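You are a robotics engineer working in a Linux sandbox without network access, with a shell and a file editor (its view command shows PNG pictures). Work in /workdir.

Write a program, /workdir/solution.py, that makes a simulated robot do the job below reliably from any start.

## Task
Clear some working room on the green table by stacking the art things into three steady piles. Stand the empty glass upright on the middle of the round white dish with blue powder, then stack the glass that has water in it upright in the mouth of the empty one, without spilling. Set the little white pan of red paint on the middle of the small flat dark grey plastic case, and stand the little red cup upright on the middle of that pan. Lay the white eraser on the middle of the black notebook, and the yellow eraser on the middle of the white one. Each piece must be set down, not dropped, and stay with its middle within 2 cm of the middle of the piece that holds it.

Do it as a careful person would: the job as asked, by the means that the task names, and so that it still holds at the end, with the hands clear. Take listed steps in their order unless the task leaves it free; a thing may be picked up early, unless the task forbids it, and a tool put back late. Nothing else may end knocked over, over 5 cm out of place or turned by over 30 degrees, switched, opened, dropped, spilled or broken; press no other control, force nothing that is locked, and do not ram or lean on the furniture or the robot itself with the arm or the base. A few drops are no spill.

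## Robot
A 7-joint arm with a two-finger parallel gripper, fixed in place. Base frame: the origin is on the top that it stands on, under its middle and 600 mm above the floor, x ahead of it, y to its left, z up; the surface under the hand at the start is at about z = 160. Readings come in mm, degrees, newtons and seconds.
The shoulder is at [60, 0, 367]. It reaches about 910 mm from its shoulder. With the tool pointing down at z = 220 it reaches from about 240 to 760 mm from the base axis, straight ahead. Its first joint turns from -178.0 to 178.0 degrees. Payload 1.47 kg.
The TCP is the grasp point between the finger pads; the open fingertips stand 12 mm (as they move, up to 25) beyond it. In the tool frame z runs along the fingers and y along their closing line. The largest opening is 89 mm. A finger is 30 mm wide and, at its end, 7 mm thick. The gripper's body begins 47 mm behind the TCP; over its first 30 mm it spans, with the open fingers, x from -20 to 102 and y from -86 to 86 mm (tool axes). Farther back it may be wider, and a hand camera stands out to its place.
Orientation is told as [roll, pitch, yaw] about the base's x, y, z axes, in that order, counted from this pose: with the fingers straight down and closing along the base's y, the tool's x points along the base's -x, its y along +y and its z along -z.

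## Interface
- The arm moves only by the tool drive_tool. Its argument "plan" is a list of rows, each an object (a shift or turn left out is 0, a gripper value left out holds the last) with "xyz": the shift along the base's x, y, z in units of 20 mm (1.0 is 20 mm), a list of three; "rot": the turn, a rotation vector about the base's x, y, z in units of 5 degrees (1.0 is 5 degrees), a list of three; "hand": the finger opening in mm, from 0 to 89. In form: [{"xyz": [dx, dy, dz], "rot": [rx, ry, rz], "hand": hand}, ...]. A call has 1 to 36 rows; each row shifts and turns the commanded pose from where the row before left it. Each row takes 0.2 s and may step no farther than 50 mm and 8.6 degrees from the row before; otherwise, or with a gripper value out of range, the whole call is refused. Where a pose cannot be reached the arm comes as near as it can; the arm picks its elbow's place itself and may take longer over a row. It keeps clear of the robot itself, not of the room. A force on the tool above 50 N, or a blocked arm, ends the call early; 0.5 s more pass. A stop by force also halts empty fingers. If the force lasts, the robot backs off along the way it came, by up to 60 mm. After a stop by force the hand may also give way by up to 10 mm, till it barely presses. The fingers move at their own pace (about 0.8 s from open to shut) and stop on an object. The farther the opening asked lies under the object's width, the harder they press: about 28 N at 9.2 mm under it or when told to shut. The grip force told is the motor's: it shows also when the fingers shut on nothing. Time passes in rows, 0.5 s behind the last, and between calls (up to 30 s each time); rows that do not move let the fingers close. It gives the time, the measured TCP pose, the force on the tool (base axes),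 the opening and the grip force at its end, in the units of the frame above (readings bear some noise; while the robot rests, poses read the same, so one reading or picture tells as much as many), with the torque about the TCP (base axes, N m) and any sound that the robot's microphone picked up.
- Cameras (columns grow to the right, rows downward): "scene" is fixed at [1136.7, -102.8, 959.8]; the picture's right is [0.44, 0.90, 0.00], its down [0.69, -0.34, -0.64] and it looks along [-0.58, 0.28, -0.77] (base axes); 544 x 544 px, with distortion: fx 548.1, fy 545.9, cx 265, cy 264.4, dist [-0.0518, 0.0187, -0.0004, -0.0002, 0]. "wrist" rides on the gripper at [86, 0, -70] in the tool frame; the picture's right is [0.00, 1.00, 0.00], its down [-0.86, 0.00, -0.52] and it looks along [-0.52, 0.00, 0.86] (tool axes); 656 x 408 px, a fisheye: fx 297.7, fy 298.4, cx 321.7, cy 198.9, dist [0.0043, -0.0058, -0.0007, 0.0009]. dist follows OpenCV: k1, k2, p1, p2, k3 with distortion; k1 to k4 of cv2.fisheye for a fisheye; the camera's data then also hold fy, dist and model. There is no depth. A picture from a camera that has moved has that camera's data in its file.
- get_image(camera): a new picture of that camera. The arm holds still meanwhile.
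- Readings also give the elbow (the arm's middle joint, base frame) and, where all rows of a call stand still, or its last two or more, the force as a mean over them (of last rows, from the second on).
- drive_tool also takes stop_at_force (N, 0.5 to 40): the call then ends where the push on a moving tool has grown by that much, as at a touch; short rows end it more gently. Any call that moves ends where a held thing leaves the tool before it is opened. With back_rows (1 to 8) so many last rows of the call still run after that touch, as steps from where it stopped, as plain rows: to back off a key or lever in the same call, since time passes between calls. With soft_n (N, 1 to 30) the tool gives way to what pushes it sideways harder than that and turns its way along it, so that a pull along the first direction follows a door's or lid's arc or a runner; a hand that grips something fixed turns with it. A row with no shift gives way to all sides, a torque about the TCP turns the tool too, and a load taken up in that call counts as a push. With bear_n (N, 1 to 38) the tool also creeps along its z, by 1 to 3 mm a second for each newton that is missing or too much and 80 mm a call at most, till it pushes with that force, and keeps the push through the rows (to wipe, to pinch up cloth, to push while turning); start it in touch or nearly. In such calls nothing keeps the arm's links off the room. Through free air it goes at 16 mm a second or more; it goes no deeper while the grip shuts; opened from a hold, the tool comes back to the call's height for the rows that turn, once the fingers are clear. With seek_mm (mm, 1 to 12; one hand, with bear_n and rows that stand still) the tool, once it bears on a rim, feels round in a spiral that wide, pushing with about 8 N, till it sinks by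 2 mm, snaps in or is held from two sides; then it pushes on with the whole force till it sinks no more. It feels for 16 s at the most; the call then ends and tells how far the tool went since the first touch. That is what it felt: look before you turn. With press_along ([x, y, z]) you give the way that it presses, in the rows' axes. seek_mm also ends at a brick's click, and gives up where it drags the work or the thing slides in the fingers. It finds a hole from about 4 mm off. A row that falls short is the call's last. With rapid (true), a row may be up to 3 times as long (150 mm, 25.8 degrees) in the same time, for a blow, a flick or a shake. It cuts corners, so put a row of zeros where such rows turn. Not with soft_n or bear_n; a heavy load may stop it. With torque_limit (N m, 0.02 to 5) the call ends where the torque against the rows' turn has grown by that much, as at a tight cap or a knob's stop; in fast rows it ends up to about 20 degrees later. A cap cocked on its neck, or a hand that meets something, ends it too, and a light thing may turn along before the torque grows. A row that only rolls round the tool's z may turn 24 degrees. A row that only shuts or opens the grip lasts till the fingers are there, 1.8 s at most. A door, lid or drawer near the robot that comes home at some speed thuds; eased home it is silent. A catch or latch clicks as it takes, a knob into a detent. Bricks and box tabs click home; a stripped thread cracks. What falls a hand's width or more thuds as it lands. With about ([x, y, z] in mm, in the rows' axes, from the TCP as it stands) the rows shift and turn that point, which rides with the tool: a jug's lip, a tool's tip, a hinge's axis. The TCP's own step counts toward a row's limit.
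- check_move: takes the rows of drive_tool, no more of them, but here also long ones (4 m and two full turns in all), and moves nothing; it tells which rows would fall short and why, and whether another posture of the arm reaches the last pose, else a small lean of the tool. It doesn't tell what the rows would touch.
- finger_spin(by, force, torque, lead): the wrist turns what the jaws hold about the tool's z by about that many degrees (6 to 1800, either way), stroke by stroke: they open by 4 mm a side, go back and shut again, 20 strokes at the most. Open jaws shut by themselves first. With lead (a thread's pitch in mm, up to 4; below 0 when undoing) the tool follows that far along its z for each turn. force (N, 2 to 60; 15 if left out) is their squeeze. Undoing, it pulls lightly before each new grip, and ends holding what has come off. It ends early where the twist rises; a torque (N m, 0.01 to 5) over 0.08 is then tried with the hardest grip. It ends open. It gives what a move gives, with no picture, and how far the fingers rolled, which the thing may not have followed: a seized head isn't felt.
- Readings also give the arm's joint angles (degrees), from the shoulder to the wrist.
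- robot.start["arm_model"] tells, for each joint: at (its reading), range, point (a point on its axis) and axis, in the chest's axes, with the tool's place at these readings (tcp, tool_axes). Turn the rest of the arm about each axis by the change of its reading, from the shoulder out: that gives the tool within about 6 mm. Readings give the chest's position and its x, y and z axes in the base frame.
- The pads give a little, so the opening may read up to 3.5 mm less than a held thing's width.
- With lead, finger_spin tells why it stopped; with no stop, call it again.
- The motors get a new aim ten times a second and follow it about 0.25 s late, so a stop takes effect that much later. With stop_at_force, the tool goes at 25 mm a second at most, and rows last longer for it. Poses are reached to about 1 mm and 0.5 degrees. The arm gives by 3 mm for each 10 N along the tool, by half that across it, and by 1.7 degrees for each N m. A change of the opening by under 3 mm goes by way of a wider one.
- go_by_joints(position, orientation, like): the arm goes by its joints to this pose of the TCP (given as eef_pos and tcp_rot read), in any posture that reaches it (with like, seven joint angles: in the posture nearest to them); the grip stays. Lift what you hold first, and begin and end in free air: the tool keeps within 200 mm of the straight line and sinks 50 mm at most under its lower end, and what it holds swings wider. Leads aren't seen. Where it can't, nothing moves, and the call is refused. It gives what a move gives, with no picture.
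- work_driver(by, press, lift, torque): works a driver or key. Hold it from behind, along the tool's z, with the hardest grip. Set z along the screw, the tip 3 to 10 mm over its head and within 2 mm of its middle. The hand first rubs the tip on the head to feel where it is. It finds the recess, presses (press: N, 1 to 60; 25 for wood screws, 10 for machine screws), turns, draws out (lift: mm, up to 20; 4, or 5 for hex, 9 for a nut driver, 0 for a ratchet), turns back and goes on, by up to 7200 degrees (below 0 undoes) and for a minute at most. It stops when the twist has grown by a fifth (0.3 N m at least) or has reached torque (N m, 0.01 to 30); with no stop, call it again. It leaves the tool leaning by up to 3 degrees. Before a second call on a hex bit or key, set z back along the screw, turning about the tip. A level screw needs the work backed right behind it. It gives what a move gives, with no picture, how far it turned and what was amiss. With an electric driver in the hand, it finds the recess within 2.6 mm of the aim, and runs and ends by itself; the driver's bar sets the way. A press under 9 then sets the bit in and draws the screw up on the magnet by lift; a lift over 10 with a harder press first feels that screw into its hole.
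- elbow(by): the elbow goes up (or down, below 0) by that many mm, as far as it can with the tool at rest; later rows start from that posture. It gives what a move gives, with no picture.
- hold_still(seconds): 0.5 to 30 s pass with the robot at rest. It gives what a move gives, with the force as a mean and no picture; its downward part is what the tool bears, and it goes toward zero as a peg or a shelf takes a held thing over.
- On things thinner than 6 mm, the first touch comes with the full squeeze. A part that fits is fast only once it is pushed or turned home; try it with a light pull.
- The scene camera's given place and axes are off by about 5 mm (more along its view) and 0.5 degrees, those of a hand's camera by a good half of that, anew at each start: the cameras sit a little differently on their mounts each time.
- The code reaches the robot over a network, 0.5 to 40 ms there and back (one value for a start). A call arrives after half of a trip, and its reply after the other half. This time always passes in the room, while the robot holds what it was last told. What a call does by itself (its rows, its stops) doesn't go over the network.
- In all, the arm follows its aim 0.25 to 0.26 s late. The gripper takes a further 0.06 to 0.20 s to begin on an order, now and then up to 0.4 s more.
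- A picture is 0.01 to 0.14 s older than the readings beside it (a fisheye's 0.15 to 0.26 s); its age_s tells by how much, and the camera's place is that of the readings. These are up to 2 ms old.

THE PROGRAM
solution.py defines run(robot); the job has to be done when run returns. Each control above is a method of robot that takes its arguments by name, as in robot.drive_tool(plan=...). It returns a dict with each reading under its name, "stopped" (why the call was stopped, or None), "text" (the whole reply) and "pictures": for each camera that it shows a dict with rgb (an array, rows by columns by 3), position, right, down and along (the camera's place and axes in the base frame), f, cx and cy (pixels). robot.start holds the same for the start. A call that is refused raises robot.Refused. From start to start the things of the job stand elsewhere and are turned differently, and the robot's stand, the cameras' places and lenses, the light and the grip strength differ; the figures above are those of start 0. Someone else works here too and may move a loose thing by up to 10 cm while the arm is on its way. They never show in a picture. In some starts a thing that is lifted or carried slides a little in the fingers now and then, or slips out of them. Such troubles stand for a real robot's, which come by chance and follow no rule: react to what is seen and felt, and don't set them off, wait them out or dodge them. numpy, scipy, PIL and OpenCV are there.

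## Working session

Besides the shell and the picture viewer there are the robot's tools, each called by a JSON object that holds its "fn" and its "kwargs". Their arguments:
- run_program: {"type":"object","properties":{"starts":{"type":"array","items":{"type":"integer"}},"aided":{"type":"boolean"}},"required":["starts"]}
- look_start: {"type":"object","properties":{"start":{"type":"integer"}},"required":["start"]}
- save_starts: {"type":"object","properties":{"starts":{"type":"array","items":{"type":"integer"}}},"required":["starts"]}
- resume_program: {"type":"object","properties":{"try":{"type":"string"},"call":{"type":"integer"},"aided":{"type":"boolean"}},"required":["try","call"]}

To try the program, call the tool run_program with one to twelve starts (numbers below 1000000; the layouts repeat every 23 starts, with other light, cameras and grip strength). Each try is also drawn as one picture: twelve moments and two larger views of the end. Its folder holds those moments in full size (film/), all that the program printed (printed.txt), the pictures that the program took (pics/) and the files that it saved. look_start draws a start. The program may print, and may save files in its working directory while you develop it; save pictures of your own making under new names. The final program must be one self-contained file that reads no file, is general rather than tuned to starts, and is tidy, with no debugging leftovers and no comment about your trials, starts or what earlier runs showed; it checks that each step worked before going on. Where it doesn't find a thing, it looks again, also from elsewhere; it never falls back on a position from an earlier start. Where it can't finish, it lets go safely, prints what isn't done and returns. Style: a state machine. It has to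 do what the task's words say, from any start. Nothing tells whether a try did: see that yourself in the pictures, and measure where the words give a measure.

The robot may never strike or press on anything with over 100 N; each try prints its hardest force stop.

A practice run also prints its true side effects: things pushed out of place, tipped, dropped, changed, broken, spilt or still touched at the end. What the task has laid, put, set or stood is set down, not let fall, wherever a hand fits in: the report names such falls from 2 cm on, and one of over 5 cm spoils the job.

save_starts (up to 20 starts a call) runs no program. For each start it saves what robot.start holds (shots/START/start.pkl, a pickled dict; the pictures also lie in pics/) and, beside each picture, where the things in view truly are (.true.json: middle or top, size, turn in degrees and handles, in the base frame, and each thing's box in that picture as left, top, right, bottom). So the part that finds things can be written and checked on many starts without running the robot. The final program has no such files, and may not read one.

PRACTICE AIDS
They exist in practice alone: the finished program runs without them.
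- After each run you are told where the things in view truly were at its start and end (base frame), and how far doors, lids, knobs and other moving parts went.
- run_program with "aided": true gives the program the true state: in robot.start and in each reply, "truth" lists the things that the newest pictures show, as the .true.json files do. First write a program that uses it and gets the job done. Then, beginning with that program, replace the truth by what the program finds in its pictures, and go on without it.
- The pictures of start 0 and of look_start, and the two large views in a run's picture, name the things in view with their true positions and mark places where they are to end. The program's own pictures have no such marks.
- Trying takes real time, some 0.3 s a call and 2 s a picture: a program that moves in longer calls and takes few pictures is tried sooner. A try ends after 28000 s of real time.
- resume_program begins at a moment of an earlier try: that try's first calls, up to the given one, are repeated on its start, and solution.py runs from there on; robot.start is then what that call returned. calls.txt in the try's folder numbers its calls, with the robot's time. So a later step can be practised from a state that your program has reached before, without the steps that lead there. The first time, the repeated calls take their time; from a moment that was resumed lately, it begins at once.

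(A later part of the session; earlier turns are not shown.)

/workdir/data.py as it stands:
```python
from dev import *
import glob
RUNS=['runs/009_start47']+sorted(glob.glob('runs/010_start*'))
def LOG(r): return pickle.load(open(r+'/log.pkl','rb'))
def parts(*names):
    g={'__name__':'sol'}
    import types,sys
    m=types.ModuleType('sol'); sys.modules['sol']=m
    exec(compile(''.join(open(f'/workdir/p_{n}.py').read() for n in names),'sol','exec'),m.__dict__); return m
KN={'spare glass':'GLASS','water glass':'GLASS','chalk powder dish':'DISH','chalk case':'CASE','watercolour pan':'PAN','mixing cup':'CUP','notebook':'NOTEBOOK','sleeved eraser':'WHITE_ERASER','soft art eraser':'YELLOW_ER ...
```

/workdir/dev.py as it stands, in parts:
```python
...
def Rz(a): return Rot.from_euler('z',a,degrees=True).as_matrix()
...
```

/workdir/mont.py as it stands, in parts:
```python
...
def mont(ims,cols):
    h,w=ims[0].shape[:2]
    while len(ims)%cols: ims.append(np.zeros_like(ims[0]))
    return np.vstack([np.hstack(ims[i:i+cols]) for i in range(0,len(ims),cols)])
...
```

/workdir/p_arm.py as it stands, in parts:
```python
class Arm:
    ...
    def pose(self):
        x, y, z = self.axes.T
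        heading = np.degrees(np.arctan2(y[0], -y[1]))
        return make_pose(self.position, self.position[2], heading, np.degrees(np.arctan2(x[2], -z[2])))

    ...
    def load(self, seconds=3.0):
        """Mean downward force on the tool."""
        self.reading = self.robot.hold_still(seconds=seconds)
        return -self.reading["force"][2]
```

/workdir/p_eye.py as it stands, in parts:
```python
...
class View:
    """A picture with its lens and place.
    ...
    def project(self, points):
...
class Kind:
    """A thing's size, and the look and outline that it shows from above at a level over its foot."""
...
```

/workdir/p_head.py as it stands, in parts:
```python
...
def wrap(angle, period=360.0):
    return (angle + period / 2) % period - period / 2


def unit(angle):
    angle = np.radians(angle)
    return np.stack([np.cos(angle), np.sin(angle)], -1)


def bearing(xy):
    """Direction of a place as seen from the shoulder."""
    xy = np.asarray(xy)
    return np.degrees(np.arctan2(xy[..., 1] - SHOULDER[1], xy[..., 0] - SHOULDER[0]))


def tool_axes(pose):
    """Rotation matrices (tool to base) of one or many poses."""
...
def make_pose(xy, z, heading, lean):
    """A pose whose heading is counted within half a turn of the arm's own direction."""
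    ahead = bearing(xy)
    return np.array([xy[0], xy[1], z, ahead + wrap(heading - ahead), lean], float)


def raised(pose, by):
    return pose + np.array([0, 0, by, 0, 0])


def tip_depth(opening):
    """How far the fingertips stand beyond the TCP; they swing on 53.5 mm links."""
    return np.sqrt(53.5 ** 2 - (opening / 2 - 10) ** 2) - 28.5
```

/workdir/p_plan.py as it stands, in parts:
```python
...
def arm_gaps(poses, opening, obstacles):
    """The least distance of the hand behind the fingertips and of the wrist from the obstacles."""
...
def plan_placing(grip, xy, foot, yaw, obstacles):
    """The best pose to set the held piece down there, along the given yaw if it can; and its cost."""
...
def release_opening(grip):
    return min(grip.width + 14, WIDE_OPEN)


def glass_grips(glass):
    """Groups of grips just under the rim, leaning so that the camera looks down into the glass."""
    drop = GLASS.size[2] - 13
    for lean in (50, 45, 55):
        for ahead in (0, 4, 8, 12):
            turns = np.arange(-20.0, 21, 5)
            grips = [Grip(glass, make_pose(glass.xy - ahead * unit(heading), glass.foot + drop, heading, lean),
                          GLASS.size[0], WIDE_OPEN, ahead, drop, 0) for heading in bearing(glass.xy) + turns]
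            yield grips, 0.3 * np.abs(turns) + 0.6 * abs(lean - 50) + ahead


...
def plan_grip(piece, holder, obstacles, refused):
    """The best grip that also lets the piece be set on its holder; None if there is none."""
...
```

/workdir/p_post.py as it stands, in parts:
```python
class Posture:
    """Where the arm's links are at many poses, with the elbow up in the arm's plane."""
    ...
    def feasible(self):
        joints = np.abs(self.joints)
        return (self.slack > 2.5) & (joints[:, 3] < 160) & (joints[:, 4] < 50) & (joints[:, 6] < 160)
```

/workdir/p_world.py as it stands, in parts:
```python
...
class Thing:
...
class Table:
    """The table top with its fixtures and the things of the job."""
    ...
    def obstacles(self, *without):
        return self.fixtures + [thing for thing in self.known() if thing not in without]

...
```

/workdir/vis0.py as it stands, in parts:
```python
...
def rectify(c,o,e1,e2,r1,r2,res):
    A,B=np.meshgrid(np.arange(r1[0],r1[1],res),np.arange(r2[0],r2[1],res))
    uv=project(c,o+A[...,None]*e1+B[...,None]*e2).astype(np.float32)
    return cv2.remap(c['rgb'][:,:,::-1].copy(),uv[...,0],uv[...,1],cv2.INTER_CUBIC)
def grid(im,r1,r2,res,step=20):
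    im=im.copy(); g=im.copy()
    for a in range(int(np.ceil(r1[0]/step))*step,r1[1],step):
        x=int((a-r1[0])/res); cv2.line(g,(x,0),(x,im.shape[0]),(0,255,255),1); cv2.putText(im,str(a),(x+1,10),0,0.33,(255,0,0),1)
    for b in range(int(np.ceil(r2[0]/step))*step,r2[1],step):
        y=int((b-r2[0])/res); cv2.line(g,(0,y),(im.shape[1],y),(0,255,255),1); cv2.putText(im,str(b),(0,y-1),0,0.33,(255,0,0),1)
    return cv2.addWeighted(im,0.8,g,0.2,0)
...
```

View /workdir/v/a.png

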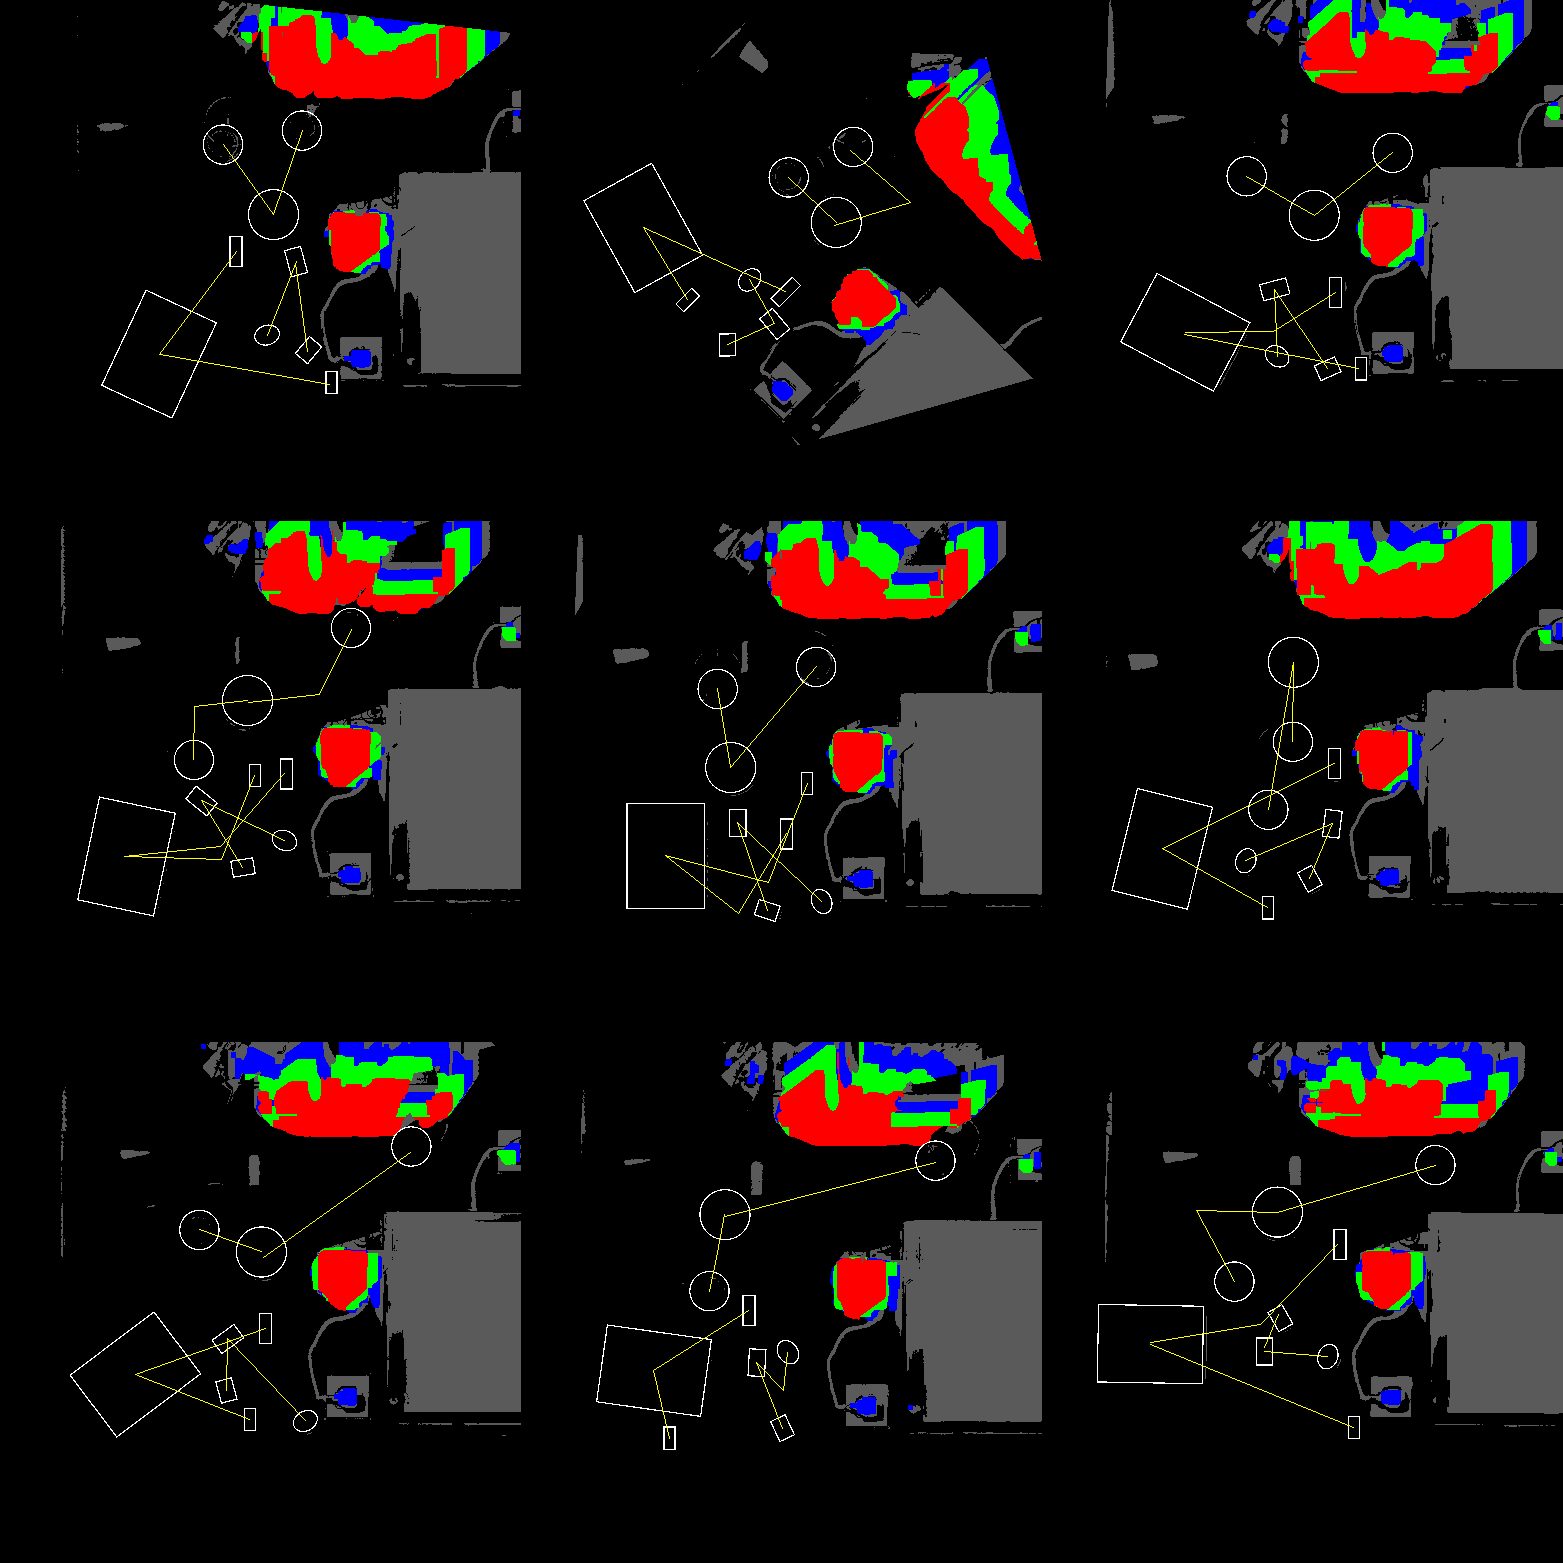

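```bash
cd /workdir && cat > t.py <<'E'
from data import *
B=pickle.load(open('ba.pkl','rb')); S=parts('head','post','arm','eye')
def fix(c,x):
    v=S.View(c); c=dict(c); A=Rot.from_rotvec(x[3:6],degrees=True).apply(S.CAMERA_AXES_ON_TOOL)@v.tool_axes.T
    c.update(position=v.origin+v.tool_axes@x[:3],right=A[0],down=A[1],along=A[2]); return c
C=[]
for r in RUNS:
    L=LOG(r); T={}
    for l in L[:8]: T.update({t['name']:t for t in l[3]})
    s=T['electric pencil sharpener']; o=np.array([*s['centre'][:2],160.]); R=Rz(s['yaw']+180)
    for t,c,_,tr in L[1:]:
        c=fix(c,B[r]); uv=project(c,o+[0,0,60]); d=R.T@(c['position']-o)
        if 90<uv[0]<570 and 40<uv[1]<230: C.append((d,c,o,R))
out=[]
def best(dirn):
    return max(C,key=lambda x:x[0]@dirn/np.linalg.norm(x[0])-np.linalg.norm(x[0])/1500)
for dirn,e1,e2,off,r1,r2 in[([0,1,.5],[1,0,0],[0,0,-1],[0,45,0],(-80,80),(-140,20)),([-1,0,.5],[0,1,0],[0,0,-1],[-42,0,0],(-80,80),(-140,20)),([1,0,.6],[0,1,0],[0,0,-1],[42,0,0],(-80,80),(-140,20)),([0,.1,1],[1,0,0],[0,1,0],[0,0,108],(-80,80),(-80,80))]:
    d,c,o,R=best(np.array(dirn)/np.linalg.norm(dirn)); print(d)
    im=rectify(c,o+R@off,R@e1,R@e2,r1,r2,.34); out.append(grid(np.clip(im*1.8,0,255).astype(np.uint8),r1,r2,.34,20))
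cv2.imwrite('v/a.png',mont(out,4))
E
python t.py
```

```text
[ 32.8 144.2 216.4]
[-199.4  118.3  401.5]
[ 66.2  97.6 216.3]
[ 24.3 100.4 213. ]
```

View /workdir/v/a.png

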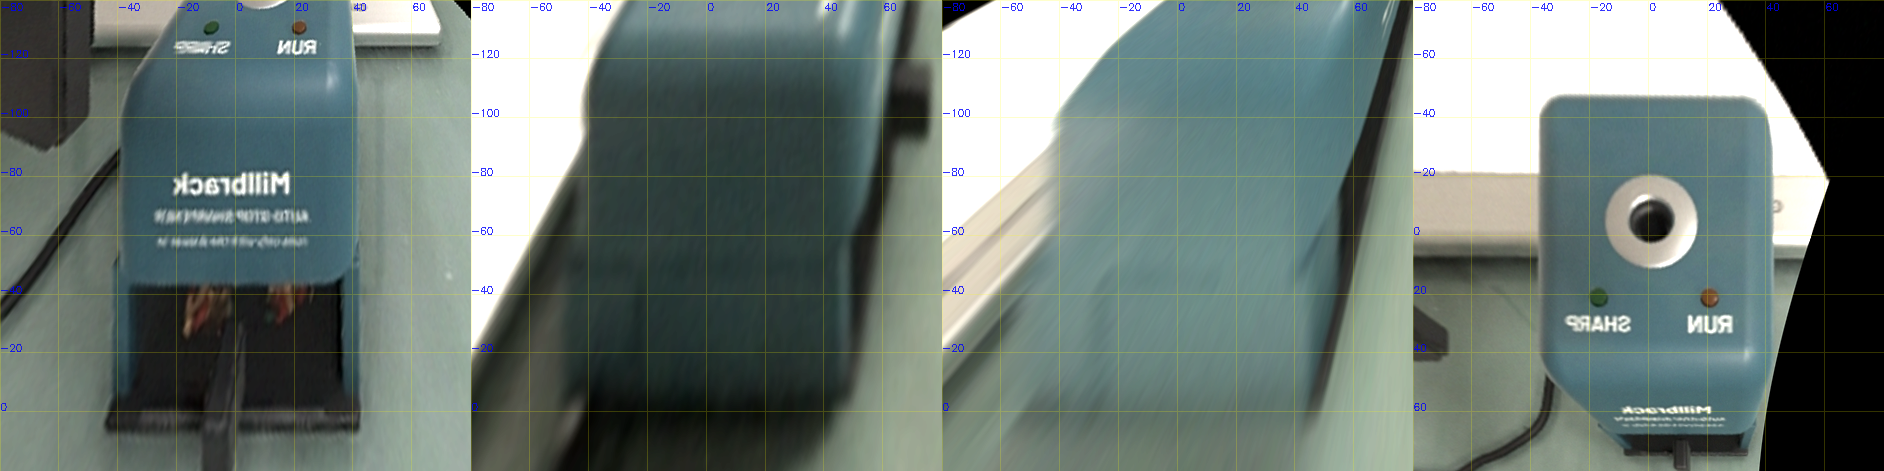

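```bash
cd /workdir && cat > tp.py <<'E'
from data import *
import json,sys
S=parts('head','post','arm','eye','world','plan')
ORDER=['chalk powder dish','spare glass','water glass','chalk case','watercolour pan','mixing cup','notebook','sleeved eraser','soft art eraser']
def layout(s):
    T={}
    for k in (s,s+23):
        for f in glob.glob(f'shots/{k}/pics/*.true.json'):
            for t in json.load(open(f))['things']: T.setdefault(t['name'],t)
    for r in RUNS:
        if int(r[-2:])%23==s:
            for l in LOG(r)[:8]:
                for t in l[3]: T.setdefault(t['name'],t)
    return T
def box(xy,yaw,size): return S.Thing('f',S.Kind(size,None,None,0,0),np.array(xy[:2]),yaw,160)
if __name__=='__main__':
  for s in range(23):
    T=layout(s)
    if any(n not in T for n in ORDER): print(s,'missing',[n for n in ORDER if n not in T]); continue
    th=[S.Thing(n,getattr(S,KN[n]),np.array(T[n]['centre'][:2]),T[n]['yaw']+90*(n=='notebook'),160) for n in ORDER]
    tb=S.Table(th); sh=T['electric pencil sharpener']; R=Rz(sh['yaw']+180); c=np.array(sh['centre'])
    tb.fixtures=[box(c,sh['yaw'],(84,98,112)),box(c+R@[0,55,0],sh['yaw'],(8,16,36)),box(c+R@[-250,-10,0],sh['yaw'],(36,40,36)),box(c+R@[-250,-10,0],sh['yaw'],(86,86,10))]
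    o=[]
    for i in (1,2,4,5,7,8):
        p,h=th[i],th[i-1]; ob=tb.obstacles(p)
        g=S.plan_grip(p,h,ob,[])
        if g is None: o.append(f'{i}:NONE'); continue
        q,cost=S.plan_placing(g,h.xy,h.seat,h.yaw,ob)
        a=S.arm_gaps(g.pose[None],g.opening,ob)[0]; b=S.arm_gaps(q[None],S.release_opening(g),ob)[0]
        if min(a,b)<10: o.append(f"{p.name[:7]} r{np.hypot(*(p.xy-[60,0])):.0f} h{g.pose[3]-S.bearing(g.pose):.0f} l{g.pose[4]:.0f} t{g.turn} a{g.ahead} gap {a:.0f}/{b:.0f} j5 {S.Posture(g.pose[None]).joints[0,4]:.0f}")
        p.xy,p.foot,p.yaw=h.xy,h.seat,h.yaw
    if o: print(s,' | '.join(o))
E
python tp.py
```

```text
2 water g r888 h-10 l50 t0 a8 gap 8/52 j5 -22
3 spare g r819 h0 l50 t0 a0 gap 55/2 j5 -0 | water g r794 h-5 l45 t0 a0 gap 3/52 j5 -23Traceback (most recent call last):
  File "/workdir/tp.py", line 21, in <module>
    tb=S.Table(th); sh=T['electric pencil sharpener']; R=Rz(sh['yaw']+180); c=np.array(sh['centre'])
                       ~^^^^^^^^^^^^^^^^^^^^^^^^^^^^^
KeyError: 'electric pencil sharpener'
```

```bash
cd /workdir && sed -i 's/for lean in (50, 45, 55):/for lean in (50, 45, 55, 40, 35):/' p_plan.py && sed -i "s/    tb=S.Table(th); sh=T\['electric pencil sharpener'\];/    tb=S.Table(th); sh=T.get('electric pencil sharpener') or dict(T['electric pencil sharpener plug'],centre=np.add(T['electric pencil sharpener plug']['centre'],[250,10,0]));/" tp.py && python tp.py
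```

```text
2 water g r888 h-10 l50 t0 a8 gap 8/52 j5 -22Traceback (most recent call last):
  File "/workdir/tp.py", line 21, in <module>
    tb=S.Table(th); sh=T.get('electric pencil sharpener') or dict(T['electric pencil sharpener plug'],centre=np.add(T['electric pencil sharpener plug']['centre'],[250,10,0])); R=Rz(sh['yaw']+180); c=np.array(sh['centre'])
                                                                  ~^^^^^^^^^^^^^^^^^^^^^^^^^^^^^^^^^^
KeyError: 'electric pencil sharpener plug'
```

```bash
cd /workdir && python - <<'E'
s=open('tp.py').read()
s=s.replace("sh=T.get('electric pencil sharpener') or dict(T['electric pencil sharpener plug'],centre=np.add(T['electric pencil sharpener plug']['centre'],[250,10,0]));","sh=T.get('electric pencil sharpener') or (print(s,'no sharpener in truth') or dict(centre=[700,55,216],yaw=180));")
open('tp.py','w').write(s)
E
python tp.py
```

```text
2 water g r888 h-10 l50 t0 a8 gap 8/52 j5 -22
4 no sharpener in truth
5 no sharpener in truth
6 no sharpener in truth
16 no sharpener in truth
18 no sharpener in truth
19 no sharpener in truth
20 sleeved r710 h78 l15 t90 a-4 gap -8/22 j5 16
21 water g r753 h-10 l35 t0 a0 gap 7/55 j5 -18
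22 no sharpener in truth
22 water g r786 h20 l40 t0 a0 gap 7/54 j5 37
```

```bash
cd /workdir && cat > t.py <<'E'
from tp import *
T=layout(20)
th=[S.Thing(n,getattr(S,KN[n]),np.array(T[n]['centre'][:2]),T[n]['yaw']+90*(n=='notebook'),160) for n in ORDER]
print([(t.name,t.xy) for t in th])
for i in(1,2,4,5): th[i].xy,th[i].foot=th[i-1].xy,th[i-1].seat
tb=S.Table(th); sh=T['electric pencil sharpener']; R=Rz(sh['yaw']+180); c=np.array(sh['centre'])
tb.fixtures=[box(c,sh['yaw'],(84,98,112)),box(c+R@[0,55,0],sh['yaw'],(8,16,36))]
p=th[7]; ob=tb.obstacles(p); res=[]
for h in range(-180,180,15):
  turn=90 if abs(S.wrap(h,180))>45 else 0; span=60 if turn else 24
  for l in(0,10,15,22,30,38,45,-10,-15,-22,-30,-45):
    for a in (0,-4,4,-8,8,-12,12):
        sl=np.radians(abs(l)); q=S.make_pose(p.xy-a*S.unit(h),163+S.tip_depth(span)*np.cos(sl)+15*np.sin(sl),h,l)[None]
        P=S.Posture(q); P2=S.Posture(S.raised(q,60))
        if min(P.slack[0],P2.slack[0])<2.5: continue
        res.append((S.arm_gaps(q,span+12,ob)[0],h,l,a,P.joints[0,4],P.joints[0,6],P.feasible[0]&P2.feasible[0]))
res.sort(reverse=True); seen=set()
for r in res:
    if r[1:3] in seen or r[0]<0: continue
    seen.add(r[1:3]); print(np.round(r).astype(int).tolist(),end=' ')
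E
python t.py
```

```text
[('chalk powder dish', array([819., 274.])), ('spare glass', array([680., 360.])), ('water glass', array([913., -42.])), ('chalk case', array([540., 300.])), ('watercolour pan', array([607., 268.])), ('mixing cup', array([530., 173.])), ('notebook', array([555., 528.])), ('sleeved eraser', array([754., 149.])), ('soft art eraser', array([388., 121.]))]
[13, 105, -10, -12, -10, -86, 1] [10, -75, 10, 8, -10, 94, 1] [10, 105, -15, 4, -16, -84, 1] [10, -75, 15, -4, -16, 96, 1] [7, -75, 0, 12, 0, 88, 1] [7, 105, -22, 8, -23, -80, 1] [7, -75, 22, -8, -23, 100, 1] [7, 105, 0, -12, 0, -92, 1] [7, 135, -45, -12, -59, -73, 0] [7, -45, 45, 12, -59, 107, 0] [4, -45, 38, 12, -49, 98, 1] [4, 105, -30, 12, -31, -76, 1] [4, -75, 30, -12, -31, 104, 1] [4, 120, -10, -12, -11, -100, 1] [4, -60, 10, 12, -11, 80, 1] [3, 120, -15, -12, -16, -96, 1] [3, -60, 15, 12, -16, 84, 1] [2, 135, -30, -12, -37, -92, 1] [2, -45, 30, 12, -37, 88, 1] [1, 120, -22, -4, -24, -90, 1] [1, -60, 22, 4, -24, 90, 1] 
```

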